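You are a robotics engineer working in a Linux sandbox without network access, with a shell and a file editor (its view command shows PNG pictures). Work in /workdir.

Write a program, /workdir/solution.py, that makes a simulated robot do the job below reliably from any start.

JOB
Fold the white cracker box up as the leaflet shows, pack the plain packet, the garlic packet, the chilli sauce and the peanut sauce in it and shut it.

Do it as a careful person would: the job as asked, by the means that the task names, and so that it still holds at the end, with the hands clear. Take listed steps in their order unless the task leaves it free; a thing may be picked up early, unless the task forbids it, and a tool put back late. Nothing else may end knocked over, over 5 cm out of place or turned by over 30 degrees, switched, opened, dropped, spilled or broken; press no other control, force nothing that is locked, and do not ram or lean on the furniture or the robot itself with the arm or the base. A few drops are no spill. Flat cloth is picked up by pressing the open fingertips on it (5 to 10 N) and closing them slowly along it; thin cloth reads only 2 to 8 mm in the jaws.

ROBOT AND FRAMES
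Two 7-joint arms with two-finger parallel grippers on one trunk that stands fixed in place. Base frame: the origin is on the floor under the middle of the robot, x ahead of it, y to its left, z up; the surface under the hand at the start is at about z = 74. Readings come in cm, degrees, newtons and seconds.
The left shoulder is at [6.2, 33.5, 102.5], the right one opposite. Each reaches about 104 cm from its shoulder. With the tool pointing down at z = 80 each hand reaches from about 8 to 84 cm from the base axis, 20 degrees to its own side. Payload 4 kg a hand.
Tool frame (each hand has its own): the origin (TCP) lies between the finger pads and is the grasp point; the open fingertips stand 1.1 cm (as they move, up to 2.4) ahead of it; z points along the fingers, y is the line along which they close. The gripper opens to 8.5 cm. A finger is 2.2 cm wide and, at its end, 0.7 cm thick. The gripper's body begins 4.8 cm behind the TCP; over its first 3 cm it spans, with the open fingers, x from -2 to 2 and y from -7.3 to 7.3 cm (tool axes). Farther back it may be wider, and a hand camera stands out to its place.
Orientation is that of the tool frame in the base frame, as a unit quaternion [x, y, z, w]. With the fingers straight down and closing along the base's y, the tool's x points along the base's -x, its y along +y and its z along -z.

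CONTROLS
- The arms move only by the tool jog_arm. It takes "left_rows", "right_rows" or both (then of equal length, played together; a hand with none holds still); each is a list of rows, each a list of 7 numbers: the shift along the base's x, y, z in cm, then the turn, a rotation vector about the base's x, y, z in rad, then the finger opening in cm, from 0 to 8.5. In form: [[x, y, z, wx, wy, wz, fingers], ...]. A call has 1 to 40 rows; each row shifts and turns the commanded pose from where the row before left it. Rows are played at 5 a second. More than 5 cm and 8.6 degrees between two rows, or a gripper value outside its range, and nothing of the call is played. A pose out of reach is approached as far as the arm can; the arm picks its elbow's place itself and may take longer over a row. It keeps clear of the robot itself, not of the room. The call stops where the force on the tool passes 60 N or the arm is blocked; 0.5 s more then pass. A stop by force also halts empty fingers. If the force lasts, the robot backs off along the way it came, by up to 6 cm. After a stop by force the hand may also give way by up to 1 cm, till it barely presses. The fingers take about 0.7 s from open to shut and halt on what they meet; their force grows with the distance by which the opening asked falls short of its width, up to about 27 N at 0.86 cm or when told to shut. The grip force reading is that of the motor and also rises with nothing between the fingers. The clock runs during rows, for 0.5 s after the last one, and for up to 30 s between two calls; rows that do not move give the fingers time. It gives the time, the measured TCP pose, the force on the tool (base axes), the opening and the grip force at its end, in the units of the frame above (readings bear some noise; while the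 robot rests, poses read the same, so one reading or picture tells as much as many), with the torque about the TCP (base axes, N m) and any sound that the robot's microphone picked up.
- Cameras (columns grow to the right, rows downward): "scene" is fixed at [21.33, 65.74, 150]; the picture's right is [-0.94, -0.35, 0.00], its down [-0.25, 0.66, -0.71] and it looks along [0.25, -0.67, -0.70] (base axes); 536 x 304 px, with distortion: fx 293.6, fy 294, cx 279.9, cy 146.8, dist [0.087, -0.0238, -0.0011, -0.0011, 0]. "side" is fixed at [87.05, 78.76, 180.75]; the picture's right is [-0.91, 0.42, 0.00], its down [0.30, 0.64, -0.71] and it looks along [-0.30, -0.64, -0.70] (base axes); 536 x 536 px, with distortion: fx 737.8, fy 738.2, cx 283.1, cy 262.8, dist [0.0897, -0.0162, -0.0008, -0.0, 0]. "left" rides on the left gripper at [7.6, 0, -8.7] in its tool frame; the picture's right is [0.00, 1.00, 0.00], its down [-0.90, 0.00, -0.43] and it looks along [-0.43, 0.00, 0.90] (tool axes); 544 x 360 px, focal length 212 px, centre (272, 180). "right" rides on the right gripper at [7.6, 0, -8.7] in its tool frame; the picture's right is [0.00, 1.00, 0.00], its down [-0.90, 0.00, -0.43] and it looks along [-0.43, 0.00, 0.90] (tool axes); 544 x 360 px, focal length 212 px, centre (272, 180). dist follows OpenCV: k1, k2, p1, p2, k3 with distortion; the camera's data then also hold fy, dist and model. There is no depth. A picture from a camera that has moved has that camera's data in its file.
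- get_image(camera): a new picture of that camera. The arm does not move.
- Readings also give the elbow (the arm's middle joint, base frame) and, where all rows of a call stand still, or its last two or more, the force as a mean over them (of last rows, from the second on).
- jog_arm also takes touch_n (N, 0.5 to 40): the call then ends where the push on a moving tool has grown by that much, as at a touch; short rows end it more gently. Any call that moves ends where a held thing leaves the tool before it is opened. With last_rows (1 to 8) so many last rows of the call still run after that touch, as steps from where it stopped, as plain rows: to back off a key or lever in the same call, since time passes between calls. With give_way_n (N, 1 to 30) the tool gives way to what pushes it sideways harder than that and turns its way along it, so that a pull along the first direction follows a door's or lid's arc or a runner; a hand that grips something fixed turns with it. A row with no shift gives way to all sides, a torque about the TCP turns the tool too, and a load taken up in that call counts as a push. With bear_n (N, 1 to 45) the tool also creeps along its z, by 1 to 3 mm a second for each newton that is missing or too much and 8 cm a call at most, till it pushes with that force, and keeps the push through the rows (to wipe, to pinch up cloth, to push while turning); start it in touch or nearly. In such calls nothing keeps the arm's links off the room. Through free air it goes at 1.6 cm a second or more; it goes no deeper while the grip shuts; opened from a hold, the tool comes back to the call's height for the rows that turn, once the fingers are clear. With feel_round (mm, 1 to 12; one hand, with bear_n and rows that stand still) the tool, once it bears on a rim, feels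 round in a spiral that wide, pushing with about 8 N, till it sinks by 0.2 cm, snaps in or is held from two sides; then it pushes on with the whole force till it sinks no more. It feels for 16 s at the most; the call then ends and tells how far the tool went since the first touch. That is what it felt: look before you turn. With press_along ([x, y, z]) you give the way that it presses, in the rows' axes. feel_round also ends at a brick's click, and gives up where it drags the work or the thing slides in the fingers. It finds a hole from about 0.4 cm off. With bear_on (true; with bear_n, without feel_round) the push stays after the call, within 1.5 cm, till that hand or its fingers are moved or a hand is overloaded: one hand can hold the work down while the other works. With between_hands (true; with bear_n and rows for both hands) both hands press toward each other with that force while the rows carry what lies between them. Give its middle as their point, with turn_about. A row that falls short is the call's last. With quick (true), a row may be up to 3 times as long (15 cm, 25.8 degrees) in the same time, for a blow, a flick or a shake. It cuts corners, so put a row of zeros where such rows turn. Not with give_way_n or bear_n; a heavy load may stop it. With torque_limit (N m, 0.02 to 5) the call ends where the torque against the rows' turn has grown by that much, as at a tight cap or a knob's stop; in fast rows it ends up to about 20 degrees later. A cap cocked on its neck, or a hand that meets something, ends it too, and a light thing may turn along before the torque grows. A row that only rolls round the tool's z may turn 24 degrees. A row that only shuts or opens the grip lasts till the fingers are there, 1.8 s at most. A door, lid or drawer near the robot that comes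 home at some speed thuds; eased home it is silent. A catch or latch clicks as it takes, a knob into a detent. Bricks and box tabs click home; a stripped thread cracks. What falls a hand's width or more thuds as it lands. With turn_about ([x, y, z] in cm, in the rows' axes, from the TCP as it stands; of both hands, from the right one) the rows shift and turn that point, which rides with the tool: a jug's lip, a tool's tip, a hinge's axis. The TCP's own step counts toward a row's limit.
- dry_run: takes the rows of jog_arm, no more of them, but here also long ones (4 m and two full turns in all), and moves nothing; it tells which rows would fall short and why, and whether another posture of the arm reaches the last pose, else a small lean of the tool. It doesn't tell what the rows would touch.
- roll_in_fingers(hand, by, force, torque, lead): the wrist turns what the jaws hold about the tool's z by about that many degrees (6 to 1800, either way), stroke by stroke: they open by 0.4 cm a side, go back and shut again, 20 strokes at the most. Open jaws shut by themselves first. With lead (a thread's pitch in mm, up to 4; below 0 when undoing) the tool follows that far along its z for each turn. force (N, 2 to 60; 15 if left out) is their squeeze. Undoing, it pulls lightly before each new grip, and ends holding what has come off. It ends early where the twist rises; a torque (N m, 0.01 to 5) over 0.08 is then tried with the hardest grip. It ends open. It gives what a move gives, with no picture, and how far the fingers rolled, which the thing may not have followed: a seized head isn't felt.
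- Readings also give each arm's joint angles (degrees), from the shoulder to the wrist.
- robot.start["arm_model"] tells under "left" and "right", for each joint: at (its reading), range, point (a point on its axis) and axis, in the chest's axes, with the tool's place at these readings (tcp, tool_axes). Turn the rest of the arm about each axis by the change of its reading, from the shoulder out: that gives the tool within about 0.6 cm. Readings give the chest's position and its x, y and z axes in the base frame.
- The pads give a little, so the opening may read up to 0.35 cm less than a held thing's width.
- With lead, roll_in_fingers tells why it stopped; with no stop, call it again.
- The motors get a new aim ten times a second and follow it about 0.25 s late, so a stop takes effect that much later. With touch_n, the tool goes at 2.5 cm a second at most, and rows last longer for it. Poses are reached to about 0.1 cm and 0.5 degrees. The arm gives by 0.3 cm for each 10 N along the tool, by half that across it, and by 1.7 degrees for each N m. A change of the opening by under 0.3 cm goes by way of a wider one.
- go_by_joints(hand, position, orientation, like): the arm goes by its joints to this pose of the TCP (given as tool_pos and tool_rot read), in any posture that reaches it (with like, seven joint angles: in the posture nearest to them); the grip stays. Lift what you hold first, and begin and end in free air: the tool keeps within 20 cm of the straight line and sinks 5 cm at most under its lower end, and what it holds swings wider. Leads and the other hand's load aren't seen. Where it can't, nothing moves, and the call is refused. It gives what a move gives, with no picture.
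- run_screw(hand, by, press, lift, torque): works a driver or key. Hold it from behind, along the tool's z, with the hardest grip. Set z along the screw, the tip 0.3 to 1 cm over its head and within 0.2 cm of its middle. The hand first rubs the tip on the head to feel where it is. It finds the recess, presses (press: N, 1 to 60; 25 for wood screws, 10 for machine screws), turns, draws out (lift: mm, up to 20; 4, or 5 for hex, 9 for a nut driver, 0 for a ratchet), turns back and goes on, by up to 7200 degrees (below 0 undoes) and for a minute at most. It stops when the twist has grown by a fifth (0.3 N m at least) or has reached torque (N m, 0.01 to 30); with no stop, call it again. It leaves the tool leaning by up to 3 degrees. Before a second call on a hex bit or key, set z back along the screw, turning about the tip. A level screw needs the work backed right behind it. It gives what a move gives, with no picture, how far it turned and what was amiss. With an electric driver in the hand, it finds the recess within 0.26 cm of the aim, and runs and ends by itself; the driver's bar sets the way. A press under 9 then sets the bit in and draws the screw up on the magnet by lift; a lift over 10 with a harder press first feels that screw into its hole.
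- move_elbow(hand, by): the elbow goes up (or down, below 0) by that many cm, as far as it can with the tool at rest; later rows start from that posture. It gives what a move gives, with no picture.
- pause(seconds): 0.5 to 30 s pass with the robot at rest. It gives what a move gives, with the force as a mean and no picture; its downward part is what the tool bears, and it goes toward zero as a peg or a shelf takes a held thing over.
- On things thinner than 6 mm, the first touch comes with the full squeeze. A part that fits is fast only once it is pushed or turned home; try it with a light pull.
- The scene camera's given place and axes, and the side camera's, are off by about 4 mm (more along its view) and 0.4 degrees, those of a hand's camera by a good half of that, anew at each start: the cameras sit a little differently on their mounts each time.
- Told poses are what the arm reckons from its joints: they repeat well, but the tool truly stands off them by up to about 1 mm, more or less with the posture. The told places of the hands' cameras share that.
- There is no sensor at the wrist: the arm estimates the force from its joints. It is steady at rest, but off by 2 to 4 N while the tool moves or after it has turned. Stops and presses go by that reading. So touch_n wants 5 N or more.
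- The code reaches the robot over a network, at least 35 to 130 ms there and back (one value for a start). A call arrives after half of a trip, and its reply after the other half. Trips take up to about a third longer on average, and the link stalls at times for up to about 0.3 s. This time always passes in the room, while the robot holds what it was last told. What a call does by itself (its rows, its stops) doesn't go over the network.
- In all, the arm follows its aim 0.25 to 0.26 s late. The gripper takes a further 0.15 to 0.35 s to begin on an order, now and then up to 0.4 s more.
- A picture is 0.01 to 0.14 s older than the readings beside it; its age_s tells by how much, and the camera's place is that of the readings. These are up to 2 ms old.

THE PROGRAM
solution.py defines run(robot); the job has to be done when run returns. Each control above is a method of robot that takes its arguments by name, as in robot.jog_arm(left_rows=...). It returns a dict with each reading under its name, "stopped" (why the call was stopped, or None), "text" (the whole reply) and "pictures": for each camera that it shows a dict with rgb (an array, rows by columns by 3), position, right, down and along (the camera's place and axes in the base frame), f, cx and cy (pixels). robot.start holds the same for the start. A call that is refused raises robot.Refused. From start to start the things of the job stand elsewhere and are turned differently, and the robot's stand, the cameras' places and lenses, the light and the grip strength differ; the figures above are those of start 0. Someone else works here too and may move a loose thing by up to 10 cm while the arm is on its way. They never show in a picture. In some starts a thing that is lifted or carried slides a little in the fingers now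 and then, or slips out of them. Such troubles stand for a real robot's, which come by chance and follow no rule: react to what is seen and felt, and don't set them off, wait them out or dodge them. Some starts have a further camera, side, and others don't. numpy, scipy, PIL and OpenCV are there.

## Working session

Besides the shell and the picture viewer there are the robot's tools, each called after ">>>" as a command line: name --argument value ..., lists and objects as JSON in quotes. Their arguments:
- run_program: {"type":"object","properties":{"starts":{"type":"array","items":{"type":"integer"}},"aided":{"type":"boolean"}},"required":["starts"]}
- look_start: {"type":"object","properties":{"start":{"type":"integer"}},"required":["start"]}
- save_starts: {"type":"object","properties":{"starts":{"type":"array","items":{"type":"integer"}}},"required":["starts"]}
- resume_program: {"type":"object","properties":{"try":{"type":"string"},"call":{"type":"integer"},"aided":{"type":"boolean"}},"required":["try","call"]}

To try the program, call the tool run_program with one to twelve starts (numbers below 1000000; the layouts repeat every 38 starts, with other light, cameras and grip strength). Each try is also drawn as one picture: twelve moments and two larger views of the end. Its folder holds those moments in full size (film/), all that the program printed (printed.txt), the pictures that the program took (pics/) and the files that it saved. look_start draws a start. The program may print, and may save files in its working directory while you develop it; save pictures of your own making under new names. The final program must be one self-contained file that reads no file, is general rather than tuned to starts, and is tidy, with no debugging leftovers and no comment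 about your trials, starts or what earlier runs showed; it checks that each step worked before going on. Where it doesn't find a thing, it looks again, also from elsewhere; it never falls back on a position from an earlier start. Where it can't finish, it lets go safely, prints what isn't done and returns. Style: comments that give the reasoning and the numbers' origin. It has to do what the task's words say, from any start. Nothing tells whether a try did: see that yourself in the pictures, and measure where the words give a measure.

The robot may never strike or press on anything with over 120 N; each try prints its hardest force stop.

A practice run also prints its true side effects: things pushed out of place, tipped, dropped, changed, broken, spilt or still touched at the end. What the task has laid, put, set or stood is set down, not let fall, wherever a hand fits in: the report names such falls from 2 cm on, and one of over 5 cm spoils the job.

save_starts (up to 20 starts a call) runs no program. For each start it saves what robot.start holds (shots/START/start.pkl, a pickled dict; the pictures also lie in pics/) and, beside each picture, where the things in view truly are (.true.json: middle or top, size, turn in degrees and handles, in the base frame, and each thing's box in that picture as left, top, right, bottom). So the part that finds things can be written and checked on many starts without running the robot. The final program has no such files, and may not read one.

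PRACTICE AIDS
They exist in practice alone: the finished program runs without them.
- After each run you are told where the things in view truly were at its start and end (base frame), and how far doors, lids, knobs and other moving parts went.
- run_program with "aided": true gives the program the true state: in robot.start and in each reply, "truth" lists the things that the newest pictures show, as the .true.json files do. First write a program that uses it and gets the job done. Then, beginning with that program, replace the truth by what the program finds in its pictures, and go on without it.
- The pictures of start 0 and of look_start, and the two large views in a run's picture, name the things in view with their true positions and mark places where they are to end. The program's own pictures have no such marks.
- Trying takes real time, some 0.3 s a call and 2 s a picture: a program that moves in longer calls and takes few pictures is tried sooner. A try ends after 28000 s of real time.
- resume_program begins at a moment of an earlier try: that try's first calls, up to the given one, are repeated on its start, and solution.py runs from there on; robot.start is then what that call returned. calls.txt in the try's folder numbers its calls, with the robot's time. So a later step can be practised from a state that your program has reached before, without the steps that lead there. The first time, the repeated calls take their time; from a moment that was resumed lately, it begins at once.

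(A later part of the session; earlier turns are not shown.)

>>> run_program --starts '[2,3,7,8,9,10,12,14,15,16,19,23]' --aided true

```text
start 2: the program ran to its end; ended at 873 s after 435 calls; force stops 0; side effects: none; picture: runs/058_start2/film.png
truly, at the start (base frame, cm): white cracker box middle [60.0, 6.4, 74.1], turned -5.0 degrees; plain packet middle [48.3, -40.2, 75.7], turned 86.0 degrees; white cracker box inside top [60.0, 6.6, 74.3], turned -5.0 degrees; garlic packet middle [56.8, -38.3, 75.7], turned 85.0 degrees; chilli sauce middle [79.4, -35.5, 75.7], turned -144.0 degrees; peanut sauce middle [58.5, -21.0, 75.7], turned -54.0 degrees; white cracker box left side middle [47.9, 7.5, 74.1], turned to 0.0 degrees (shut 90.0, open 0.0); white cracker box left front ear middle [47.0, -3.2, 74.1], turned to -0.0 degrees (shut 90.0, open 0.0); white cracker box left back ear middle [49.0, 18.0, 74.1], turned to 0.0 degrees (shut 90.0, open 0.0); white cracker box front wall middle [59.0, -4.1, 74.1], turned to -0.0 degrees (shut 90.0, open 0.0); white cracker box wall top middle [58.7, -6.9, 74.1], turned to -0.0 degrees (shut 90.0, open 0.0); white cracker box inner wall middle [58.5, -9.5, 74.1], turned to 0.0 degrees (shut 90.0, open 0.0); white cracker box back wall middle [61.0, 16.9, 74.1], turned to -0.0 degrees (shut 90.0, open 0.0); white cracker box left lid wing middle [50.9, 28.3, 74.1], turned to 0.0 degrees (shut 90.0, open 0.0); slotted post middle [48.5, 39.2, 82.0], turned -90.0 degrees; white cracker box lid middle [61.9, 26.9, 74.1], turned to 0.0 degrees (shut 90.0, open 0.0)
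truly, at the end (base frame, cm): white cracker box middle [50.7, -6.8, 74.1], turned 5.0 degrees; plain packet middle [47.5, -2.5, 76.0], turned 5.0 degrees; white cracker box inside top [50.7, -6.6, 74.3], turned 5.0 degrees; garlic packet middle [48.1, -9.5, 76.0], turned 5.0 degrees; chilli sauce middle [55.6, -2.2, 76.0], turned -125.0 degrees; peanut sauce middle [56.0, -8.8, 76.0], turned -49.0 degrees; white cracker box wall top middle [51.4, -14.6, 78.9], turned to 92.8 degrees (shut 90.0, open 0.0); white cracker box lid flap middle [51.4, -13.8, 76.9], turned to 86.8 degrees (shut 90.0, open 0.0); white cracker box front wall middle [51.5, -14.9, 76.6], turned to 89.4 degrees (shut 90.0, open 0.0); white cracker box inner wall middle [51.4, -14.2, 76.6], turned to 86.4 degrees (shut 90.0, open 0.0); white cracker box lid middle [50.6, -6.1, 78.9], turned to 92.8 degrees (shut 90.0, open 0.0); white cracker box right front ear middle [58.1, -14.0, 76.5], turned to 89.6 degrees (shut 90.0, open 0.0); white cracker box left front ear middle [44.8, -15.2, 76.5], turned to 89.6 degrees (shut 90.0, open 0.0); white cracker box back wall middle [50.0, 1.5, 76.6], turned to 87.4 degrees (shut 90.0, open 0.0); white cracker box right lid wing middle [59.5, -5.5, 77.1], turned to 100.6 degrees (shut 90.0, open 0.0); white cracker box left lid wing middle [41.8, -7.2, 77.1], turned to 99.4 degrees (shut 90.0, open 0.0)
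truly, parts that move: white cracker box left side turns from 90 (shut) to 0 (open) degrees: 0 at the start, 0 to 161.2 on the way, 90.5 at the end; white cracker box left front ear turns from 90 (shut) to 0 (open) degrees: -0 at the start, -78.8 to 145 on the way, 89.6 at the end; white cracker box left back ear turns from 90 (shut) to 0 (open) degrees: 0 at the start, -78.8 to 151.1 on the way, 89.4 at the end; white cracker box front wall turns from 90 (shut) to 0 (open) degrees: -0 at the start, -0.1 to 90.8 on the way, 89.4 at the end; white cracker box wall top turns from 90 (shut) to 0 (open) degrees: -0 at the start, -0 to 98.3 on the way, 92.8 at the end; white cracker box inner wall turns from 90 (shut) to 0 (open) degrees: 0 at the start, -1.5 to 99.9 on the way, 86.4 at the end; white cracker box back wall turns from 90 (shut) to 0 (open) degrees: -0 at the start, -0.3 to 90.5 on the way, 87.4 at the end; white cracker box left lid wing turns from 90 (shut) to 0 (open) degrees: 0 at the start, -0.2 to 172 on the way, 99.4 at the end

start 3: the program ran to its end; ended at 797 s after 401 calls; force stops 0; side effects: none; picture: runs/058_start3/film.png
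truly, at the start (base frame, cm): white cracker box middle [60.6, 1.9, 74.1], turned -4.0 degrees; plain packet middle [50.4, -22.1, 75.7], turned 61.0 degrees; white cracker box inside top [60.6, 2.1, 74.3], turned -4.0 degrees; garlic packet middle [60.7, -43.3, 75.7], turned -169.0 degrees; chilli sauce middle [68.8, -35.0, 75.7], turned 34.0 degrees; peanut sauce middle [49.9, -38.1, 75.7], turned -108.0 degrees; white cracker box left side middle [48.5, 2.7, 74.1], turned to 0.0 degrees (shut 90.0, open 0.0); white cracker box left front ear middle [47.9, -8.1, 74.1], turned to -0.0 degrees (shut 90.0, open 0.0); white cracker box left back ear middle [49.2, 13.2, 74.1], turned to 0.0 degrees (shut 90.0, open 0.0); white cracker box inner wall middle [59.6, -14.1, 74.1], turned to 0.0 degrees (shut 90.0, open 0.0); white cracker box left lid wing middle [50.9, 23.5, 74.1], turned to 0.0 degrees (shut 90.0, open 0.0); white cracker box wall top middle [59.7, -11.4, 74.1], turned to -0.0 degrees (shut 90.0, open 0.0); white cracker box front wall middle [59.9, -8.6, 74.1], turned to -0.0 degrees (shut 90.0, open 0.0); white cracker box back wall middle [61.2, 12.5, 74.1], turned to -0.0 degrees (shut 90.0, open 0.0); white cracker box lid middle [61.9, 22.5, 74.1], turned to 0.0 degrees (shut 90.0, open 0.0); slotted post middle [48.5, 39.2, 82.0], turned -90.0 degrees
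truly, at the end (base frame, cm): white cracker box middle [53.0, -6.2, 74.1], turned 2.0 degrees; plain packet middle [49.9, -1.9, 76.0], turned 2.0 degrees; white cracker box inside top [52.9, -6.0, 74.3], turned 2.0 degrees; garlic packet middle [50.5, -8.7, 76.0], turned -179.0 degrees; chilli sauce middle [57.7, -2.1, 76.0], turned 38.0 degrees; peanut sauce middle [58.0, -8.6, 76.0], turned -165.0 degrees; white cracker box wall top middle [53.2, -14.0, 79.0], turned to 90.1 degrees (shut 90.0, open 0.0); white cracker box lid flap middle [53.2, -13.2, 77.0], turned to 87.2 degrees (shut 90.0, open 0.0); white cracker box front wall middle [53.2, -14.3, 76.6], turned to 89.4 degrees (shut 90.0, open 0.0); white cracker box inner wall middle [53.2, -13.6, 76.6], turned to 89.1 degrees (shut 90.0, open 0.0); white cracker box lid middle [52.9, -5.4, 79.0], turned to 92.3 degrees (shut 90.0, open 0.0); white cracker box left front ear middle [46.5, -14.2, 76.5], turned to 89.6 degrees (shut 90.0, open 0.0); white cracker box right front ear middle [59.9, -13.8, 76.5], turned to 89.6 degrees (shut 90.0, open 0.0); white cracker box back wall middle [52.7, 2.1, 76.6], turned to 87.4 degrees (shut 90.0, open 0.0); white cracker box left lid wing middle [44.0, -6.1, 77.2], turned to 98.5 degrees (shut 90.0, open 0.0); white cracker box left back ear middle [45.8, 1.5, 76.5], turned to 89.5 degrees (shut 90.0, open 0.0)
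truly, parts that move: white cracker box left side turns from 90 (shut) to 0 (open) degrees: 0 at the start, 0 to 161.2 on the way, 90.5 at the end; white cracker box left front ear turns from 90 (shut) to 0 (open) degrees: -0 at the start, -78.9 to 145.7 on the way, 89.6 at the end; white cracker box left back ear turns from 90 (shut) to 0 (open) degrees: 0 at the start, -78.8 to 157 on the way, 89.5 at the end; white cracker box inner wall turns from 90 (shut) to 0 (open) degrees: 0 at the start, -1.5 to 108.6 on the way, 89.1 at the end; white cracker box left lid wing turns from 90 (shut) to 0 (open) degrees: 0 at the start, 0 to 172 on the way, 98.5 at the end; white cracker box wall top turns from 90 (shut) to 0 (open) degrees: -0 at the start, -0 to 98.3 on the way, 90.1 at the end; white cracker box front wall turns from 90 (shut) to 0 (open) degrees: -0 at the start, -0.1 to 91.2 on the way, 89.4 at the end; white cracker box back wall turns from 90 (shut) to 0 (open) degrees: -0 at the start, -0.2 to 90.5 on the way, 87.4 at the end

start 7: the program ran to its end; ended at 680 s after 358 calls; force stops 0; side effects: none; picture: runs/058_start7/film.png
truly, at the start (base frame, cm): white cracker box middle [45.6, -4.6, 74.1], turned 0.0 degrees; plain packet middle [35.3, -30.5, 75.7], turned -83.0 degrees; white cracker box inside top [45.6, -4.4, 74.3], turned 0.0 degrees; garlic packet middle [67.6, -37.6, 75.7], turned 12.0 degrees; chilli sauce middle [47.7, -29.3, 75.7], turned 129.0 degrees; peanut sauce middle [51.8, -37.8, 75.7], turned -55.0 degrees; white cracker box left side middle [33.6, -4.7, 74.1], turned to 0.0 degrees (shut 90.0, open 0.0); white cracker box left back ear middle [33.5, 5.8, 74.1], turned to 0.0 degrees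 (shut 90.0, open 0.0); white cracker box back wall middle [45.6, 6.0, 74.1], turned to -0.0 degrees (shut 90.0, open 0.0); white cracker box left front ear middle [33.7, -15.4, 74.1], turned to -0.0 degrees (shut 90.0, open 0.0); white cracker box front wall middle [45.7, -15.2, 74.1], turned to -0.0 degrees (shut 90.0, open 0.0); white cracker box inner wall middle [45.8, -20.6, 74.1], turned to 0.0 degrees (shut 90.0, open 0.0); white cracker box left lid wing middle [34.4, 16.3, 74.1], turned to 0.0 degrees (shut 90.0, open 0.0); white cracker box wall top middle [45.8, -17.9, 74.1], turned to -0.0 degrees (shut 90.0, open 0.0); white cracker box lid middle [45.5, 16.0, 74.1], turned to 0.0 degrees (shut 90.0, open 0.0); white cracker box right side middle [57.7, -4.5, 74.1], turned to 0.0 degrees (shut 90.0, open 0.0)
truly, at the end (base frame, cm): white cracker box middle [43.0, -4.1, 74.1], turned -2.0 degrees; plain packet middle [35.3, -30.5, 75.7], turned -83.0 degrees; white cracker box inside top [43.1, -4.0, 74.3], turned -2.0 degrees; garlic packet middle [67.6, -37.6, 75.7], turned 12.0 degrees; chilli sauce middle [47.7, -29.3, 75.7], turned 129.0 degrees; peanut sauce middle [51.8, -37.8, 75.7], turned -55.0 degrees; white cracker box right front ear middle [49.4, -12.6, 76.5], turned to 83.6 degrees (shut 90.0, open 0.0); white cracker box inner wall middle [42.5, -17.5, 78.2], turned to 5.0 degrees (shut 90.0, open 0.0); white cracker box left back ear middle [36.5, 4.0, 76.5], turned to 88.4 degrees (shut 90.0, open 0.0); white cracker box right back ear middle [50.3, 3.6, 76.5], turned to 85.9 degrees (shut 90.0, open 0.0); white cracker box back wall middle [43.5, 6.4, 74.2], turned to 0.1 degrees (shut 90.0, open 0.0); white cracker box right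 side middle [52.7, -4.5, 76.6], turned to 90.9 degrees (shut 90.0, open 0.0); white cracker box wall top middle [42.5, -17.1, 75.6], turned to 63.2 degrees (shut 90.0, open 0.0); white cracker box left side middle [33.4, -3.7, 76.6], turned to 90.9 degrees (shut 90.0, open 0.0); white cracker box front wall middle [42.6, -14.6, 74.7], turned to 12.9 degrees (shut 90.0, open 0.0); white cracker box left front ear middle [36.0, -12.0, 76.5], turned to 83.7 degrees (shut 90.0, open 0.0)
truly, parts that move: white cracker box left side turns from 90 (shut) to 0 (open) degrees: 0 at the start, 0 to 161.2 on the way, 90.9 at the end; white cracker box left back ear turns from 90 (shut) to 0 (open) degrees: 0 at the start, -78.9 to 153 on the way, 88.4 at the end; white cracker box back wall turns from 90 (shut) to 0 (open) degrees: -0 at the start, -0 to 0.4 on the way, 0.1 at the end; white cracker box left front ear turns from 90 (shut) to 0 (open) degrees: -0 at the start, -78.9 to 148.1 on the way, 83.7 at the end; white cracker box front wall turns from 90 (shut) to 0 (open) degrees: -0 at the start, -0.2 to 90.7 on the way, 12.9 at the end; white cracker box inner wall turns from 90 (shut) to 0 (open) degrees: 0 at the start, -7.9 to 16.7 on the way, 5 at the end; white cracker box left lid wing turns from 90 (shut) to 0 (open) degrees: 0 at the start, 0 to 0 on the way, 0 at the end; white cracker box wall top turns from 90 (shut) to 0 (open) degrees: -0 at the start, -0 to 117.2 on the way, 63.2 at the end

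start 8: the program ran to its end; ended at 758 s after 370 calls; force stops 0; side effects: none; picture: runs/058_start8/film.png
truly, at the start (base frame, cm): white cracker box middle [48.7, 4.9, 74.1], turned 19.0 degrees; plain packet middle [38.8, -25.1, 75.7], turned 59.0 degrees; white cracker box inside top [48.6, 5.1, 74.3], turned 19.0 degrees; garlic packet middle [50.2, -33.0, 75.7], turned -99.0 degrees; chilli sauce middle [70.3, -39.3, 75.7], turned -45.0 degrees; peanut sauce middle [61.5, -32.4, 75.7], turned -170.0 degrees; white cracker box back wall middle [45.3, 14.9, 74.1], turned to -0.0 degrees (shut 90.0, open 0.0); white cracker box left side middle [37.2, 1.0, 74.1], turned to 0.0 degrees (shut 90.0, open 0.0); white cracker box left back ear middle [33.9, 11.0, 74.1], turned to 0.0 degrees (shut 90.0, open 0.0); white cracker box front wall middle [52.1, -5.1, 74.1], turned to -0.0 degrees (shut 90.0, open 0.0); white cracker box right side middle [60.1, 8.8, 74.1], turned to 0.0 degrees (shut 90.0, open 0.0); white cracker box right back ear middle [56.7, 18.7, 74.1], turned to 0.0 degrees (shut 90.0, open 0.0); white cracker box wall top middle [52.9, -7.7, 74.1], turned to -0.0 degrees (shut 90.0, open 0.0); white cracker box lid middle [42.0, 24.4, 74.1], turned to 0.0 degrees (shut 90.0, open 0.0); white cracker box left front ear middle [40.7, -9.2, 74.1], turned to -0.0 degrees (shut 90.0, open 0.0); white cracker box left lid wing middle [31.5, 21.2, 74.1], turned to 0.0 degrees (shut 90.0, open 0.0)
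truly, at the end (base frame, cm): white cracker box middle [43.4, -9.1, 74.1], turned 4.0 degrees; plain packet middle [40.5, -5.2, 76.0], turned 4.0 degrees; white cracker box inside top [43.4, -8.9, 74.3], turned 4.0 degrees; garlic packet middle [41.0, -11.9, 76.0], turned -176.0 degrees; chilli sauce middle [48.3, -5.2, 76.0], turned -101.0 degrees; peanut sauce middle [48.7, -11.7, 76.0], turned -166.0 degrees; white cracker box wall top middle [43.9, -16.9, 78.9], turned to 92.4 degrees (shut 90.0, open 0.0); white cracker box lid flap middle [43.8, -16.1, 77.1], turned to 87.3 degrees (shut 90.0, open 0.0); white cracker box front wall middle [43.9, -17.2, 76.6], turned to 89.4 degrees (shut 90.0, open 0.0); white cracker box inner wall middle [43.9, -16.5, 76.6], turned to 86.8 degrees (shut 90.0, open 0.0); white cracker box lid middle [43.3, -8.3, 79.0], turned to 92.2 degrees (shut 90.0, open 0.0); white cracker box left front ear middle [37.2, -17.3, 76.5], turned to 89.6 degrees (shut 90.0, open 0.0); white cracker box right front ear middle [50.6, -16.5, 76.5], turned to 89.6 degrees (shut 90.0, open 0.0); white cracker box back wall middle [42.9, -0.8, 76.6], turned to 87.4 degrees (shut 90.0, open 0.0); white cracker box right lid wing middle [52.2, -8.1, 77.2], turned to 100.8 degrees (shut 90.0, open 0.0); white cracker box left lid wing middle [34.5, -9.2, 77.2], turned to 99.2 degrees (shut 90.0, open 0.0)
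truly, parts that move: white cracker box back wall turns from 90 (shut) to 0 (open) degrees: -0 at the start, -0.2 to 90.5 on the way, 87.4 at the end; white cracker box left side turns from 90 (shut) to 0 (open) degrees: 0 at the start, 0 to 161.1 on the way, 90.2 at the end; white cracker box left back ear turns from 90 (shut) to 0 (open) degrees: 0 at the start, -78.9 to 153.3 on the way, 89.4 at the end; white cracker box front wall turns from 90 (shut) to 0 (open) degrees: -0 at the start, -0 to 91.1 on the way, 89.4 at the end; white cracker box right side turns from 90 (shut) to 0 (open) degrees: 0 at the start, 0 to 161.2 on the way, 90.2 at the end; white cracker box right back ear turns from 90 (shut) to 0 (open) degrees: 0 at the start, -78.9 to 152.1 on the way, 88.2 at the end; white cracker box wall top turns from 90 (shut) to 0 (open) degrees: -0 at the start, -0 to 98.4 on the way, 92.4 at the end; white cracker box lid turns from 90 (shut) to 0 (open) degrees: 0 at the start, -1.8 to 92.2 on the way, 92.2 at the end

start 9: the program ran to its end; ended at 632 s after 332 calls; force stops 0; side effects: none; picture: runs/058_start9/film.png
truly, at the start (base frame, cm): white cracker box middle [47.7, -4.5, 74.1], turned -5.0 degrees; plain packet middle [44.3, -34.2, 75.7], turned 94.0 degrees; white cracker box inside top [47.7, -4.3, 74.3], turned -5.0 degrees; garlic packet middle [60.1, -45.1, 75.7], turned 98.0 degrees; chilli sauce middle [55.9, -33.4, 75.7], turned -143.0 degrees; peanut sauce middle [69.4, -22.8, 75.7], turned -67.0 degrees; white cracker box left back ear middle [36.6, 7.1, 74.1], turned to 0.0 degrees (shut 90.0, open 0.0); white cracker box left side middle [35.7, -3.4, 74.1], turned to 0.0 degrees (shut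 90.0, open 0.0); white cracker box back wall middle [48.6, 6.1, 74.1], turned to -0.0 degrees (shut 90.0, open 0.0); white cracker box left lid wing middle [38.5, 17.3, 74.1], turned to 0.0 degrees (shut 90.0, open 0.0); white cracker box lid middle [49.5, 16.1, 74.1], turned to 0.0 degrees (shut 90.0, open 0.0); white cracker box left front ear middle [34.7, -14.1, 74.1], turned to -0.0 degrees (shut 90.0, open 0.0); white cracker box front wall middle [46.8, -15.0, 74.1], turned to -0.0 degrees (shut 90.0, open 0.0); white cracker box wall top middle [46.5, -17.7, 74.1], turned to -0.0 degrees (shut 90.0, open 0.0); white cracker box right back ear middle [60.6, 5.0, 74.1], turned to 0.0 degrees (shut 90.0, open 0.0); white cracker box right side middle [59.7, -5.5, 74.1], turned to 0.0 degrees (shut 90.0, open 0.0)
truly, at the end (base frame, cm): white cracker box middle [44.0, -1.9, 74.1], turned -4.0 degrees; plain packet middle [44.3, -34.2, 75.7], turned 94.0 degrees; white cracker box inside top [44.1, -1.7, 74.3], turned -4.0 degrees; garlic packet middle [60.1, -45.1, 75.7], turned 98.0 degrees; chilli sauce middle [55.9, -33.4, 75.7], turned -143.0 degrees; peanut sauce middle [69.4, -22.8, 75.7], turned -67.0 degrees; white cracker box right front ear middle [50.2, -10.6, 76.5], turned to 82.6 degrees (shut 90.0, open 0.0); white cracker box inner wall middle [43.2, -13.3, 77.6], turned to 60.9 degrees (shut 90.0, open 0.0); white cracker box left back ear middle [37.6, 6.6, 76.6], turned to 86.0 degrees (shut 90.0, open 0.0); white cracker box right back ear middle [51.5, 5.5, 76.5], turned to 87.6 degrees (shut 90.0, open 0.0); white cracker box back wall middle [44.8, 8.6, 74.2], turned to 0.1 degrees (shut 90.0, open 0.0); white cracker box right side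 middle [53.6, -2.6, 76.6], turned to 90.6 degrees (shut 90.0, open 0.0); white cracker box wall top middle [43.1, -14.8, 75.6], turned to 60.1 degrees (shut 90.0, open 0.0); white cracker box front wall middle [43.3, -12.4, 74.7], turned to 13.1 degrees (shut 90.0, open 0.0); white cracker box left side middle [34.4, -1.2, 76.6], turned to 89.5 degrees (shut 90.0, open 0.0); white cracker box left front ear middle [36.7, -9.6, 76.6], turned to 82.2 degrees (shut 90.0, open 0.0)
truly, parts that move: white cracker box left back ear turns from 90 (shut) to 0 (open) degrees: 0 at the start, -78.8 to 149.5 on the way, 86 at the end; white cracker box left side turns from 90 (shut) to 0 (open) degrees: 0 at the start, -0.1 to 161.2 on the way, 89.5 at the end; white cracker box back wall turns from 90 (shut) to 0 (open) degrees: -0 at the start, -0.1 to 0.4 on the way, 0.1 at the end; white cracker box left lid wing turns from 90 (shut) to 0 (open) degrees: 0 at the start, 0 to 0 on the way, 0 at the end; white cracker box lid turns from 90 (shut) to 0 (open) degrees: 0 at the start, -0.4 to 0 on the way, -0.1 at the end; white cracker box left front ear turns from 90 (shut) to 0 (open) degrees: -0 at the start, -78.9 to 143 on the way, 82.2 at the end; white cracker box front wall turns from 90 (shut) to 0 (open) degrees: -0 at the start, -0.1 to 91.1 on the way, 13.1 at the end; white cracker box wall top turns from 90 (shut) to 0 (open) degrees: -0 at the start, -0 to 108 on the way, 60.1 at the end

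start 10: the program ran to its end; ended at 737 s after 383 calls; force stops 0; side effects: none; picture: runs/058_start10/film.png
truly, at the start (base frame, cm): white cracker box middle [53.8, -13.9, 74.1], turned -11.0 degrees; plain packet middle [43.6, -42.8, 75.7], turned -178.0 degrees; white cracker box inside top [53.9, -13.7, 74.3], turned -11.0 degrees; garlic packet middle [59.1, -40.3, 75.7], turned 104.0 degrees; chilli sauce middle [76.9, -31.5, 75.7], turned -126.0 degrees; peanut sauce middle [68.8, -44.2, 75.7], turned 78.0 degrees; white cracker box left back ear middle [44.1, -1.2, 74.1], turned to 0.0 degrees (shut 90.0, open 0.0); white cracker box left side middle [42.0, -11.5, 74.1], turned to 0.0 degrees (shut 90.0, open 0.0); white cracker box left lid wing middle [47.1, 8.8, 74.1], turned to 0.0 degrees (shut 90.0, open 0.0); white cracker box back wall middle [55.9, -3.5, 74.1], turned to -0.0 degrees (shut 90.0, open 0.0); white cracker box left front ear middle [39.9, -22.1, 74.1], turned to -0.0 degrees (shut 90.0, open 0.0); white cracker box lid middle [57.9, 6.3, 74.1], turned to 0.0 degrees (shut 90.0, open 0.0); white cracker box front wall middle [51.8, -24.3, 74.1], turned to -0.0 degrees (shut 90.0, open 0.0); white cracker box lid flap middle [59.8, 15.8, 74.1], turned to 0.0 degrees (shut 90.0, open 0.0); white cracker box wall top middle [51.2, -26.9, 74.1], turned to -0.0 degrees (shut 90.0, open 0.0); slotted post middle [43.5, 34.2, 82.0], turned -90.0 degrees
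truly, at the end (base frame, cm): white cracker box middle [46.1, -15.0, 74.1], turned 4.0 degrees; plain packet middle [43.2, -10.7, 76.0], turned -176.0 degrees; white cracker box inside top [46.1, -14.8, 74.3], turned 4.0 degrees; garlic packet middle [57.9, -38.1, 75.7], turned 104.0 degrees; chilli sauce middle [76.9, -31.5, 75.7], turned -126.0 degrees; peanut sauce middle [68.8, -44.2, 75.7], turned 78.0 degrees; white cracker box lid flap middle [44.4, 11.4, 83.2], turned to 84.4 degrees (shut 90.0, open 0.0); white cracker box left lid wing middle [36.0, 3.9, 80.4], turned to 100.0 degrees (shut 90.0, open 0.0); white cracker box lid middle [44.8, 4.8, 78.6], turned to -1.8 degrees (shut 90.0, open 0.0); white cracker box right front ear middle [53.3, -22.4, 76.5], turned to 89.6 degrees (shut 90.0, open 0.0); white cracker box wall top middle [46.7, -22.8, 79.0], turned to 89.9 degrees (shut 90.0, open 0.0); white cracker box right lid wing middle [53.7, 5.0, 80.4], turned to 100.6 degrees (shut 90.0, open 0.0); white cracker box front wall middle [46.7, -23.1, 76.6], turned to 89.4 degrees (shut 90.0, open 0.0); white cracker box inner wall middle [46.6, -22.4, 76.6], turned to 89.2 degrees (shut 90.0, open 0.0); slotted post middle [43.5, 34.2, 82.0], turned -90.0 degrees; white cracker box left front ear middle [40.0, -23.2, 76.5], turned to 89.6 degrees (shut 90.0, open 0.0)
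truly, parts that move: white cracker box left back ear turns from 90 (shut) to 0 (open) degrees: 0 at the start, -78.9 to 161.6 on the way, 92.9 at the end; white cracker box left side turns from 90 (shut) to 0 (open) degrees: 0 at the start, 0 to 161.3 on the way, 90.6 at the end; white cracker box left lid wing turns from 90 (shut) to 0 (open) degrees: 0 at the start, -0.2 to 172 on the way, 100 at the end; white cracker box back wall turns from 90 (shut) to 0 (open) degrees: -0 at the start, -0.3 to 22.2 on the way, 22.2 at the end; white cracker box left front ear turns from 90 (shut) to 0 (open) degrees: -0 at the start, -78.9 to 141.2 on the way, 89.6 at the end; white cracker box lid turns from 90 (shut) to 0 (open) degrees: 0 at the start, -1.8 to 0.3 on the way, -1.8 at the end; white cracker box front wall turns from 90 (shut) to 0 (open) degrees: -0 at the start, -0.1 to 91.2 on the way, 89.4 at the end; white cracker box lid flap turns from 90 (shut) to 0 (open) degrees: 0 at the start, 0 to 144.3 on the way, 84.4 at the end

start 12: the program ran to its end; ended at 497 s after 245 calls; force stops 0; side effects: none; picture: runs/058_start12/film.png
truly, at the start (base frame, cm): white cracker box middle [58.5, -13.2, 74.1], turned -28.0 degrees; plain packet middle [74.4, -34.4, 75.7], turned 90.0 degrees; white cracker box inside top [58.6, -13.1, 74.3], turned -28.0 degrees; garlic packet middle [68.0, -46.0, 75.7], turned 140.0 degrees; chilli sauce middle [56.4, -43.5, 75.7], turned -22.0 degrees; peanut sauce middle [45.2, -39.9, 75.7], turned -159.0 degrees; white cracker box left side middle [47.9, -7.6, 74.1], turned to 0.0 degrees (shut 90.0, open 0.0); white cracker box left front ear middle [42.9, -17.1, 74.1], turned to -0.0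 degrees (shut 90.0, open 0.0); white cracker box left back ear middle [52.8, 1.7, 74.1], turned to 0.0 degrees (shut 90.0, open 0.0); white cracker box front wall middle [53.6, -22.6, 74.1], turned to -0.0 degrees (shut 90.0, open 0.0); white cracker box inner wall middle [51.0, -27.4, 74.1], turned to 0.0 degrees (shut 90.0, open 0.0); white cracker box wall top middle [52.3, -25.0, 74.1], turned to -0.0 degrees (shut 90.0, open 0.0); white cracker box left lid wing middle [58.5, 10.4, 74.1], turned to 0.0 degrees (shut 90.0, open 0.0); white cracker box back wall middle [63.5, -3.9, 74.1], turned to -0.0 degrees (shut 90.0, open 0.0); slotted post middle [48.5, 29.2, 82.0], turned -90.0 degrees; white cracker box lid middle [68.2, 5.0, 74.1], turned to 0.0 degrees (shut 90.0, open 0.0)
truly, at the end (base frame, cm): white cracker box middle [48.2, -10.3, 74.1], turned 4.0 degrees; plain packet middle [74.4, -34.4, 75.7], turned 90.0 degrees; white cracker box inside top [48.2, -10.1, 74.3], turned 4.0 degrees; garlic packet middle [68.0, -46.0, 75.7], turned 140.0 degrees; chilli sauce middle [56.4, -43.5, 75.7], turned -22.0 degrees; peanut sauce middle [45.2, -39.9, 75.7], turned -159.0 degrees; white cracker box left back ear middle [40.5, -2.9, 76.7], turned to 89.0 degrees (shut 90.0, open 0.0); white cracker box right back ear middle [54.8, -1.9, 76.8], turned to 87.7 degrees (shut 90.0, open 0.0); white cracker box back wall middle [47.4, 0.3, 74.2], turned to 0.0 degrees (shut 90.0, open 0.0); white cracker box inner wall middle [49.3, -26.2, 74.9], turned to 0.4 degrees (shut 90.0, open 0.0); white cracker box left side middle [38.4, -11.0, 76.6], turned to 85.7 degrees (shut 90.0, open 0.0); white cracker box right side middle [58.0, -9.6, 76.6], turned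 to 85.4 degrees (shut 90.0, open 0.0); white cracker box wall top middle [49.1, -23.6, 74.2], turned to 13.4 degrees (shut 90.0, open 0.0); white cracker box front wall middle [48.9, -20.8, 74.2], turned to 0.2 degrees (shut 90.0, open 0.0); white cracker box right front ear middle [55.7, -18.0, 76.8], turned to 82.3 degrees (shut 90.0, open 0.0); white cracker box left front ear middle [41.9, -18.8, 76.8], turned to 84.7 degrees (shut 90.0, open 0.0)
truly, parts that move: white cracker box left side turns from 90 (shut) to 0 (open) degrees: 0 at the start, 0 to 161.2 on the way, 85.7 at the end; white cracker box left front ear turns from 90 (shut) to 0 (open) degrees: -0 at the start, -78.9 to 147 on the way, 84.7 at the end; white cracker box left back ear turns from 90 (shut) to 0 (open) degrees: 0 at the start, -78.9 to 153.8 on the way, 89 at the end; white cracker box front wall turns from 90 (shut) to 0 (open) degrees: -0 at the start, -0.1 to 7.8 on the way, 0.2 at the end; white cracker box inner wall turns from 90 (shut) to 0 (open) degrees: 0 at the start, -1.5 to 10.2 on the way, 0.4 at the end; white cracker box wall top turns from 90 (shut) to 0 (open) degrees: -0 at the start, -0 to 30.4 on the way, 13.4 at the end; white cracker box left lid wing turns from 90 (shut) to 0 (open) degrees: 0 at the start, 0 to 0 on the way, 0 at the end; white cracker box back wall turns from 90 (shut) to 0 (open) degrees: -0 at the start, -0 to 0.3 on the way, 0 at the end

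start 14: the program ran to its end; ended at 690 s after 378 calls; force stops 0; side effects: none; picture: runs/058_start14/film.png
truly, at the start (base frame, cm): white cracker box middle [60.2, -4.0, 74.1], turned 3.0 degrees; plain packet middle [46.8, -38.1, 75.7], turned 112.0 degrees; white cracker box inside top [60.2, -3.9, 74.3], turned 3.0 degrees; garlic packet middle [55.4, -34.5, 75.7], turned -89.0 degrees; chilli sauce middle [67.9, -39.6, 75.7], turned -67.0 degrees; peanut sauce middle [76.6, -26.4, 75.7], turned 10.0 degrees; white cracker box left side middle [48.1, -4.8, 74.1], turned to 0.0 degrees (shut 90.0, open 0.0); white cracker box left back ear middle [47.5, 5.7, 74.1], turned to 0.0 degrees (shut 90.0, open 0.0); white cracker box left front ear middle [48.8, -15.5, 74.1], turned to -0.0 degrees (shut 90.0, open 0.0); white cracker box left lid wing middle [47.9, 16.2, 74.1], turned to 0.0 degrees (shut 90.0, open 0.0); white cracker box back wall middle [59.5, 6.5, 74.1], turned to -0.0 degrees (shut 90.0, open 0.0); white cracker box inner wall middle [61.1, -20.0, 74.1], turned to 0.0 degrees (shut 90.0, open 0.0); white cracker box wall top middle [61.0, -17.3, 74.1], turned to -0.0 degrees (shut 90.0, open 0.0); white cracker box front wall middle [60.8, -14.6, 74.1], turned to -0.0 degrees (shut 90.0, open 0.0); white cracker box lid middle [58.9, 16.6, 74.1], turned to 0.0 degrees (shut 90.0, open 0.0); white cracker box lid flap middle [58.3, 26.1, 74.1], turned to 0.0 degrees (shut 90.0, open 0.0)
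truly, at the end (base frame, cm): white cracker box middle [50.6, -4.8, 74.1], turned 0.0 degrees; plain packet middle [47.5, -0.7, 76.0], turned -179.0 degrees; white cracker box inside top [50.6, -4.7, 74.3], turned 0.0 degrees; garlic packet middle [55.4, -34.5, 75.7], turned -89.0 degrees; chilli sauce middle [67.9, -39.6, 75.7], turned -67.0 degrees; peanut sauce middle [76.6, -26.4, 75.7], turned 10.0 degrees; white cracker box lid flap middle [50.5, 21.7, 83.0], turned to 84.5 degrees (shut 90.0, open 0.0); white cracker box left lid wing middle [41.6, 14.6, 80.3], turned to 98.3 degrees (shut 90.0, open 0.0); white cracker box lid middle [50.5, 15.0, 78.5], turned to -1.9 degrees (shut 90.0, open 0.0); slotted post middle [48.5, 39.2, 82.0], turned -90.0 degrees; white cracker box right lid wing middle [59.4, 14.7, 80.3], turned to 100.7 degrees (shut 90.0, open 0.0); white cracker box wall top middle [50.6, -12.7, 78.9], turned to 91.7 degrees (shut 90.0, open 0.0); white cracker box right front ear middle [57.3, -12.7, 76.5], turned to 89.6 degrees (shut 90.0, open 0.0); white cracker box front wall middle [50.6, -13.0, 76.6], turned to 89.4 degrees (shut 90.0, open 0.0); slotted post middle [48.5, 44.4, 82.0], turned -90.0 degrees; white cracker box inner wall middle [50.6, -12.3, 76.6], turned to 87.4 degrees (shut 90.0, open 0.0)
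truly, parts that move: white cracker box left side turns from 90 (shut) to 0 (open) degrees: 0 at the start, 0 to 161.5 on the way, 90.4 at the end; white cracker box left back ear turns from 90 (shut) to 0 (open) degrees: 0 at the start, -78.9 to 157.7 on the way, 87.2 at the end; white cracker box left front ear turns from 90 (shut) to 0 (open) degrees: -0 at the start, -78.9 to 145.6 on the way, 89.6 at the end; white cracker box left lid wing turns from 90 (shut) to 0 (open) degrees: 0 at the start, 0 to 172 on the way, 98.3 at the end; white cracker box back wall turns from 90 (shut) to 0 (open) degrees: -0 at the start, -0.2 to 21.7 on the way, 21.7 at the end; white cracker box inner wall turns from 90 (shut) to 0 (open) degrees: 0 at the start, 0 to 108.9 on the way, 87.4 at the end; white cracker box wall top turns from 90 (shut) to 0 (open) degrees: -0 at the start, -0 to 98 on the way, 91.7 at the end; white cracker box front wall turns from 90 (shut) to 0 (open) degrees: -0 at the start, -0 to 91.1 on the way, 89.4 at the end

start 15: the program ran to its end; ended at 764 s after 369 calls; force stops 0; side effects: none; picture: runs/058_start15/film.png
truly, at the start (base frame, cm): white cracker box middle [54.2, -13.2, 74.1], turned 24.0 degrees; plain packet middle [41.0, -33.0, 75.7], turned 46.0 degrees; white cracker box inside top [54.1, -13.1, 74.3], turned 24.0 degrees; garlic packet middle [53.9, -42.8, 75.7], turned -3.0 degrees; chilli sauce middle [73.6, -39.9, 75.7], turned 89.0 degrees; peanut sauce middle [64.4, -37.8, 75.7], turned 134.0 degrees; white cracker box left lid wing middle [35.5, 1.3, 74.1], turned to 0.0 degrees (shut 90.0, open 0.0); white cracker box left back ear middle [38.9, -8.6, 74.1], turned to 0.0 degrees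 (shut 90.0, open 0.0); white cracker box lid middle [45.7, 5.6, 74.1], turned to -0.0 degrees (shut 90.0, open 0.0); white cracker box back wall middle [49.9, -3.6, 74.1], turned to -0.0 degrees (shut 90.0, open 0.0); white cracker box lid flap middle [41.8, 14.3, 74.1], turned to 0.0 degrees (shut 90.0, open 0.0); white cracker box left side middle [43.2, -18.2, 74.1], turned to 0.0 degrees (shut 90.0, open 0.0); white cracker box left front ear middle [47.7, -28.0, 74.1], turned to -0.0 degrees (shut 90.0, open 0.0); white cracker box right lid wing middle [55.6, 10.4, 74.1], turned to 0.0 degrees (shut 90.0, open 0.0); white cracker box right back ear middle [60.9, 1.3, 74.1], turned to 0.0 degrees (shut 90.0, open 0.0); slotted post middle [43.5, 34.2, 82.0], turned -90.0 degrees
truly, at the end (base frame, cm): white cracker box middle [54.2, -13.1, 74.1], turned 9.0 degrees; plain packet middle [50.8, -9.3, 76.0], turned 9.0 degrees; white cracker box inside top [54.2, -13.0, 74.3], turned 9.0 degrees; garlic packet middle [51.9, -16.2, 76.0], turned 8.0 degrees; chilli sauce middle [58.7, -8.5, 76.0], turned 83.0 degrees; peanut sauce middle [59.7, -15.2, 76.0], turned 127.0 degrees; white cracker box wall top middle [55.4, -20.9, 78.9], turned to 91.9 degrees (shut 90.0, open 0.0); white cracker box lid flap middle [55.3, -20.1, 77.0], turned to 87.3 degrees (shut 90.0, open 0.0); white cracker box front wall middle [55.4, -21.2, 76.6], turned to 89.4 degrees (shut 90.0, open 0.0); white cracker box inner wall middle [55.3, -20.5, 76.6], turned to 87.2 degrees (shut 90.0, open 0.0); white cracker box lid middle [54.1, -12.4, 79.0], turned to 92.3 degrees (shut 90.0, open 0.0); white cracker box left front ear middle [48.8, -21.9, 76.5], turned to 89.6 degrees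 (shut 90.0, open 0.0); white cracker box right front ear middle [62.0, -19.9, 76.5], turned to 89.6 degrees (shut 90.0, open 0.0); white cracker box back wall middle [53.0, -5.0, 76.6], turned to 87.5 degrees (shut 90.0, open 0.0); white cracker box left lid wing middle [45.3, -14.1, 77.2], turned to 98.8 degrees (shut 90.0, open 0.0); white cracker box right lid wing middle [62.9, -11.4, 77.2], turned to 100.5 degrees (shut 90.0, open 0.0)
truly, parts that move: white cracker box left lid wing turns from 90 (shut) to 0 (open) degrees: 0 at the start, 0 to 172 on the way, 98.8 at the end; white cracker box left back ear turns from 90 (shut) to 0 (open) degrees: 0 at the start, -78.9 to 161.9 on the way, 90.9 at the end; white cracker box lid turns from 90 (shut) to 0 (open) degrees: -0 at the start, -4.1 to 92.3 on the way, 92.3 at the end; white cracker box back wall turns from 90 (shut) to 0 (open) degrees: -0 at the start, -0.2 to 90.5 on the way, 87.5 at the end; white cracker box lid flap turns from 90 (shut) to 0 (open) degrees: 0 at the start, 0 to 143.4 on the way, 87.3 at the end; white cracker box left side turns from 90 (shut) to 0 (open) degrees: 0 at the start, 0 to 161.3 on the way, 90.5 at the end; white cracker box left front ear turns from 90 (shut) to 0 (open) degrees: -0 at the start, -78.9 to 142.4 on the way, 89.6 at the end; white cracker box right lid wing turns from 90 (shut) to 0 (open) degrees: 0 at the start, 0 to 172 on the way, 100.5 at the end

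start 16: the program ran to its end; ended at 768 s after 389 calls; force stops 0; side effects: none; picture: runs/058_start16/film.png
truly, at the start (base frame, cm): white cracker box middle [60.7, -2.5, 74.1], turned 8.0 degrees; plain packet middle [54.1, -40.6, 75.7], turned -23.0 degrees; white cracker box inside top [60.7, -2.3, 74.3], turned 8.0 degrees; garlic packet middle [67.3, -41.9, 75.7], turned 44.0 degrees; chilli sauce middle [61.5, -28.2, 75.7], turned -65.0 degrees; peanut sauce middle [78.3, -27.8, 75.7], turned 39.0 degrees; white cracker box back wall middle [59.3, 8.0, 74.1], turned to -0.0 degrees (shut 90.0, open 0.0); white cracker box left back ear middle [47.4, 6.3, 74.1], turned to 0.0 degrees (shut 90.0, open 0.0); white cracker box lid middle [57.9, 18.0, 74.1], turned to 0.0 degrees (shut 90.0, open 0.0); white cracker box left lid wing middle [46.9, 16.8, 74.1], turned to 0.0 degrees (shut 90.0, open 0.0); white cracker box left side middle [48.8, -4.1, 74.1], turned to 0.0 degrees (shut 90.0, open 0.0); white cracker box right back ear middle [71.2, 9.6, 74.1], turned to 0.0 degrees (shut 90.0, open 0.0); white cracker box right lid wing middle [68.8, 19.8, 74.1], turned to 0.0 degrees (shut 90.0, open 0.0); white cracker box lid flap middle [56.6, 27.5, 74.1], turned to 0.0 degrees (shut 90.0, open 0.0); white cracker box left front ear middle [50.2, -14.7, 74.1], turned to -0.0 degrees (shut 90.0, open 0.0); white cracker box right side middle [72.7, -0.8, 74.1], turned to 0.0 degrees (shut 90.0, open 0.0)
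truly, at the end (base frame, cm): white cracker box middle [56.0, -6.2, 74.1], turned 8.0 degrees; plain packet middle [52.7, -2.6, 76.0], turned 8.0 degrees; white cracker box inside top [55.9, -6.1, 74.3], turned 8.0 degrees; garlic packet middle [53.8, -9.3, 76.0], turned 8.0 degrees; chilli sauce middle [60.6, -2.0, 76.0], turned -73.0 degrees; peanut sauce middle [61.6, -8.5, 76.0], turned 33.0 degrees; white cracker box wall top middle [57.1, -14.0, 78.9], turned to 92.0 degrees (shut 90.0, open 0.0); white cracker box lid flap middle [56.9, -13.2, 77.1], turned to 87.3 degrees (shut 90.0, open 0.0); white cracker box front wall middle [57.1, -14.3, 76.6], turned to 89.4 degrees (shut 90.0, open 0.0); white cracker box inner wall middle [57.0, -13.6, 76.6], turned to 87.2 degrees (shut 90.0, open 0.0); white cracker box lid middle [55.9, -5.5, 79.0], turned to 92.3 degrees (shut 90.0, open 0.0); white cracker box right front ear middle [63.7, -13.1, 76.5], turned to 89.6 degrees (shut 90.0, open 0.0); white cracker box left front ear middle [50.4, -14.9, 76.5], turned to 89.6 degrees (shut 90.0, open 0.0); white cracker box back wall middle [54.8, 2.0, 76.6], turned to 87.4 degrees (shut 90.0, open 0.0); white cracker box left back ear middle [48.0, 0.6, 76.5], turned to 89.6 degrees (shut 90.0, open 0.0); white cracker box right lid wing middle [64.7, -4.6, 77.2], turned to 100.7 degrees (shut 90.0, open 0.0)
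truly, parts that move: white cracker box back wall turns from 90 (shut) to 0 (open) degrees: -0 at the start, -0.2 to 90.5 on the way, 87.4 at the end; white cracker box left back ear turns from 90 (shut) to 0 (open) degrees: 0 at the start, -78.9 to 157.2 on the way, 89.6 at the end; white cracker box lid turns from 90 (shut) to 0 (open) degrees: 0 at the start, -1.6 to 92.3 on the way, 92.3 at the end; white cracker box left lid wing turns from 90 (shut) to 0 (open) degrees: 0 at the start, -0.2 to 172 on the way, 97.3 at the end; white cracker box left side turns from 90 (shut) to 0 (open) degrees: 0 at the start, 0 to 161.3 on the way, 90.3 at the end; white cracker box right back ear turns from 90 (shut) to 0 (open) degrees: 0 at the start, -78.9 to 153.6 on the way, 88.4 at the end; white cracker box right lid wing turns from 90 (shut) to 0 (open) degrees: 0 at the start, 0 to 172 on the way, 100.7 at the end; white cracker box lid flap turns from 90 (shut) to 0 (open) degrees: 0 at the start, -0.1 to 143.4 on the way, 87.3 at the end

start 19: the program ran to its end; ended at 751 s after 384 calls; force stops 0; side effects: none; picture: runs/058_start19/film.png
truly, at the start (base frame, cm): white cracker box middle [53.1, -5.3, 74.1], turned -15.0 degrees; plain packet middle [48.6, -33.5, 75.7], turned 12.0 degrees; white cracker box inside top [53.1, -5.2, 74.3], turned -15.0 degrees; garlic packet middle [79.1, -31.7, 75.7], turned 60.0 degrees; chilli sauce middle [60.2, -39.1, 75.7], turned 170.0 degrees; peanut sauce middle [77.5, -20.1, 75.7], turned -74.0 degrees; white cracker box back wall middle [55.8, 4.9, 74.1], turned to -0.0 degrees (shut 90.0, open 0.0); white cracker box left back ear middle [44.1, 7.9, 74.1], turned to 0.0 degrees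 (shut 90.0, open 0.0); white cracker box left side middle [41.4, -2.2, 74.1], turned to -0.0 degrees (shut 90.0, open 0.0); white cracker box right back ear middle [67.4, 1.7, 74.1], turned to 0.0 degrees (shut 90.0, open 0.0); white cracker box right side middle [64.7, -8.4, 74.1], turned to 0.0 degrees (shut 90.0, open 0.0); white cracker box lid middle [58.4, 14.6, 74.1], turned to 0.0 degrees (shut 90.0, open 0.0); white cracker box front wall middle [50.4, -15.6, 74.1], turned to -0.0 degrees (shut 90.0, open 0.0); white cracker box wall top middle [49.7, -18.2, 74.1], turned to -0.0 degrees (shut 90.0, open 0.0); white cracker box left lid wing middle [47.8, 17.7, 74.1], turned to 0.0 degrees (shut 90.0, open 0.0); white cracker box right lid wing middle [69.1, 12.1, 74.1], turned to 0.0 degrees (shut 90.0, open 0.0)
truly, at the end (base frame, cm): white cracker box middle [49.6, -6.3, 74.1], turned 0.0 degrees; plain packet middle [46.8, -1.8, 76.0], turned -1.0 degrees; white cracker box inside top [49.6, -6.2, 74.3], turned 0.0 degrees; garlic packet middle [46.9, -8.7, 76.0], turned 0.0 degrees; chilli sauce middle [54.8, -2.3, 76.0], turned 170.0 degrees; peanut sauce middle [54.7, -9.0, 76.0], turned -74.0 degrees; white cracker box wall top middle [49.6, -14.2, 78.9], turned to 93.4 degrees (shut 90.0, open 0.0); white cracker box lid flap middle [49.6, -13.4, 77.0], turned to 87.0 degrees (shut 90.0, open 0.0); white cracker box front wall middle [49.6, -14.5, 76.6], turned to 89.4 degrees (shut 90.0, open 0.0); white cracker box inner wall middle [49.6, -13.8, 76.6], turned to 85.8 degrees (shut 90.0, open 0.0); white cracker box lid middle [49.6, -5.6, 78.9], turned to 92.6 degrees (shut 90.0, open 0.0); white cracker box right front ear middle [56.3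, -14.2, 76.5], turned to 89.6 degrees (shut 90.0, open 0.0); white cracker box left front ear middle [42.9, -14.1, 76.5], turned to 89.6 degrees (shut 90.0, open 0.0); white cracker box back wall middle [49.7, 1.9, 76.6], turned to 87.4 degrees (shut 90.0, open 0.0); white cracker box right lid wing middle [58.5, -6.0, 77.1], turned to 100.7 degrees (shut 90.0, open 0.0); white cracker box left lid wing middle [40.7, -5.9, 77.1], turned to 98.8 degrees (shut 90.0, open 0.0)
truly, parts that move: white cracker box back wall turns from 90 (shut) to 0 (open) degrees: -0 at the start, -0.2 to 90.5 on the way, 87.4 at the end; white cracker box left back ear turns from 90 (shut) to 0 (open) degrees: 0 at the start, -78.9 to 154.5 on the way, 89.4 at the end; white cracker box left side turns from 90 (shut) to 0 (open) degrees: -0 at the start, -0.1 to 161.1 on the way, 90.4 at the end; white cracker box right back ear turns from 90 (shut) to 0 (open) degrees: 0 at the start, -78.9 to 150.6 on the way, 89 at the end; white cracker box right side turns from 90 (shut) to 0 (open) degrees: 0 at the start, 0 to 161.2 on the way, 90.4 at the end; white cracker box lid turns from 90 (shut) to 0 (open) degrees: 0 at the start, -1.8 to 92.6 on the way, 92.6 at the end; white cracker box front wall turns from 90 (shut) to 0 (open) degrees: -0 at the start, -0 to 90.8 on the way, 89.4 at the end; white cracker box wall top turns from 90 (shut) to 0 (open) degrees: -0 at the start, -0 to 98.3 on the way, 93.4 at the end

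start 23: the program ran to its end; ended at 633 s after 338 calls; force stops 0; side effects: none; picture: runs/058_start23/film.png
truly, at the start (base frame, cm): white cracker box middle [43.7, 5.4, 74.1], turned -5.0 degrees; plain packet middle [28.8, -19.1, 75.7], turned 5.0 degrees; white cracker box inside top [43.7, 5.6, 74.3], turned -5.0 degrees; garlic packet middle [41.4, -31.0, 75.7], turned 9.0 degrees; chilli sauce middle [50.0, -20.5, 75.7], turned 101.0 degrees; peanut sauce middle [56.9, -33.3, 75.7], turned -54.0 degrees; white cracker box right side middle [55.7, 4.4, 74.1], turned to 0.0 degrees (shut 90.0, open 0.0); white cracker box right back ear middle [56.5, 14.9, 74.1], turned to 0.0 degrees (shut 90.0, open 0.0); white cracker box back wall middle [44.5, 16.0, 74.1], turned to -0.0 degrees (shut 90.0, open 0.0); white cracker box right front ear middle [54.8, -6.3, 74.1], turned to -0.0 degrees (shut 90.0, open 0.0); white cracker box front wall middle [42.8, -5.1, 74.1], turned to -0.0 degrees (shut 90.0, open 0.0); white cracker box right lid wing middle [56.4, 25.4, 74.1], turned to 0.0 degrees (shut 90.0, open 0.0); white cracker box wall top middle [42.6, -7.8, 74.1], turned to -0.0 degrees (shut 90.0, open 0.0); white cracker box lid middle [45.4, 26.0, 74.1], turned to 0.0 degrees (shut 90.0, open 0.0); white cracker box inner wall middle [42.4, -10.5, 74.1], turned to 0.0 degrees (shut 90.0, open 0.0); white cracker box left side middle [31.6, 6.4, 74.1], turned to 0.0 degrees (shut 90.0, open 0.0)
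truly, at the end (base frame, cm): white cracker box middle [38.8, 4.0, 74.1], turned 8.0 degrees; plain packet middle [28.8, -19.2, 75.7], turned 4.0 degrees; white cracker box inside top [38.8, 4.2, 74.3], turned 8.0 degrees; garlic packet middle [41.4, -31.0, 75.7], turned 9.0 degrees; chilli sauce middle [50.0, -20.5, 75.7], turned 101.0 degrees; peanut sauce middle [56.9, -33.3, 75.7], turned -54.0 degrees; white cracker box right front ear middle [46.7, -3.3, 76.5], turned to 80.1 degrees (shut 90.0, open 0.0); white cracker box inner wall middle [40.7, -8.9, 78.2], turned to 36.8 degrees (shut 90.0, open 0.0); white cracker box left back ear middle [30.8, 10.8, 76.5], turned to 88.2 degrees (shut 90.0, open 0.0); white cracker box right back ear middle [44.6, 12.8, 76.5], turned to 87.9 degrees (shut 90.0, open 0.0); white cracker box back wall middle [37.3, 14.5, 74.2], turned to 0.0 degrees (shut 90.0, open 0.0); white cracker box right side middle [48.4, 5.4, 76.6], turned to 90.1 degrees (shut 90.0, open 0.0); white cracker box wall top middle [40.7, -8.9, 75.5], turned to 45.4 degrees (shut 90.0, open 0.0); white cracker box front wall middle [40.3, -6.4, 74.7], turned to 12.8 degrees (shut 90.0, open 0.0); white cracker box left side middle [29.3, 2.6, 76.6], turned to 90.2 degrees (shut 90.0, open 0.0); white cracker box left front ear middle [33.3, -5.2, 76.5], turned to 80.6 degrees (shut 90.0, open 0.0)
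truly, parts that move: white cracker box right side turns from 90 (shut) to 0 (open) degrees: 0 at the start, 0 to 161.2 on the way, 90.1 at the end; white cracker box right back ear turns from 90 (shut) to 0 (open) degrees: 0 at the start, -78.9 to 152.1 on the way, 87.9 at the end; white cracker box back wall turns from 90 (shut) to 0 (open) degrees: -0 at the start, -0 to 0.4 on the way, 0 at the end; white cracker box right front ear turns from 90 (shut) to 0 (open) degrees: -0 at the start, -78.9 to 144.3 on the way, 80.1 at the end; white cracker box front wall turns from 90 (shut) to 0 (open) degrees: -0 at the start, -0.1 to 90.8 on the way, 12.8 at the end; white cracker box right lid wing turns from 90 (shut) to 0 (open) degrees: 0 at the start, 0 to 0 on the way, 0 at the end; white cracker box wall top turns from 90 (shut) to 0 (open) degrees: -0 at the start, -0 to 98.3 on the way, 45.4 at the end; white cracker box lid turns from 90 (shut) to 0 (open) degrees: 0 at the start, -0.3 to 0.1 on the way, -0 at the end
```

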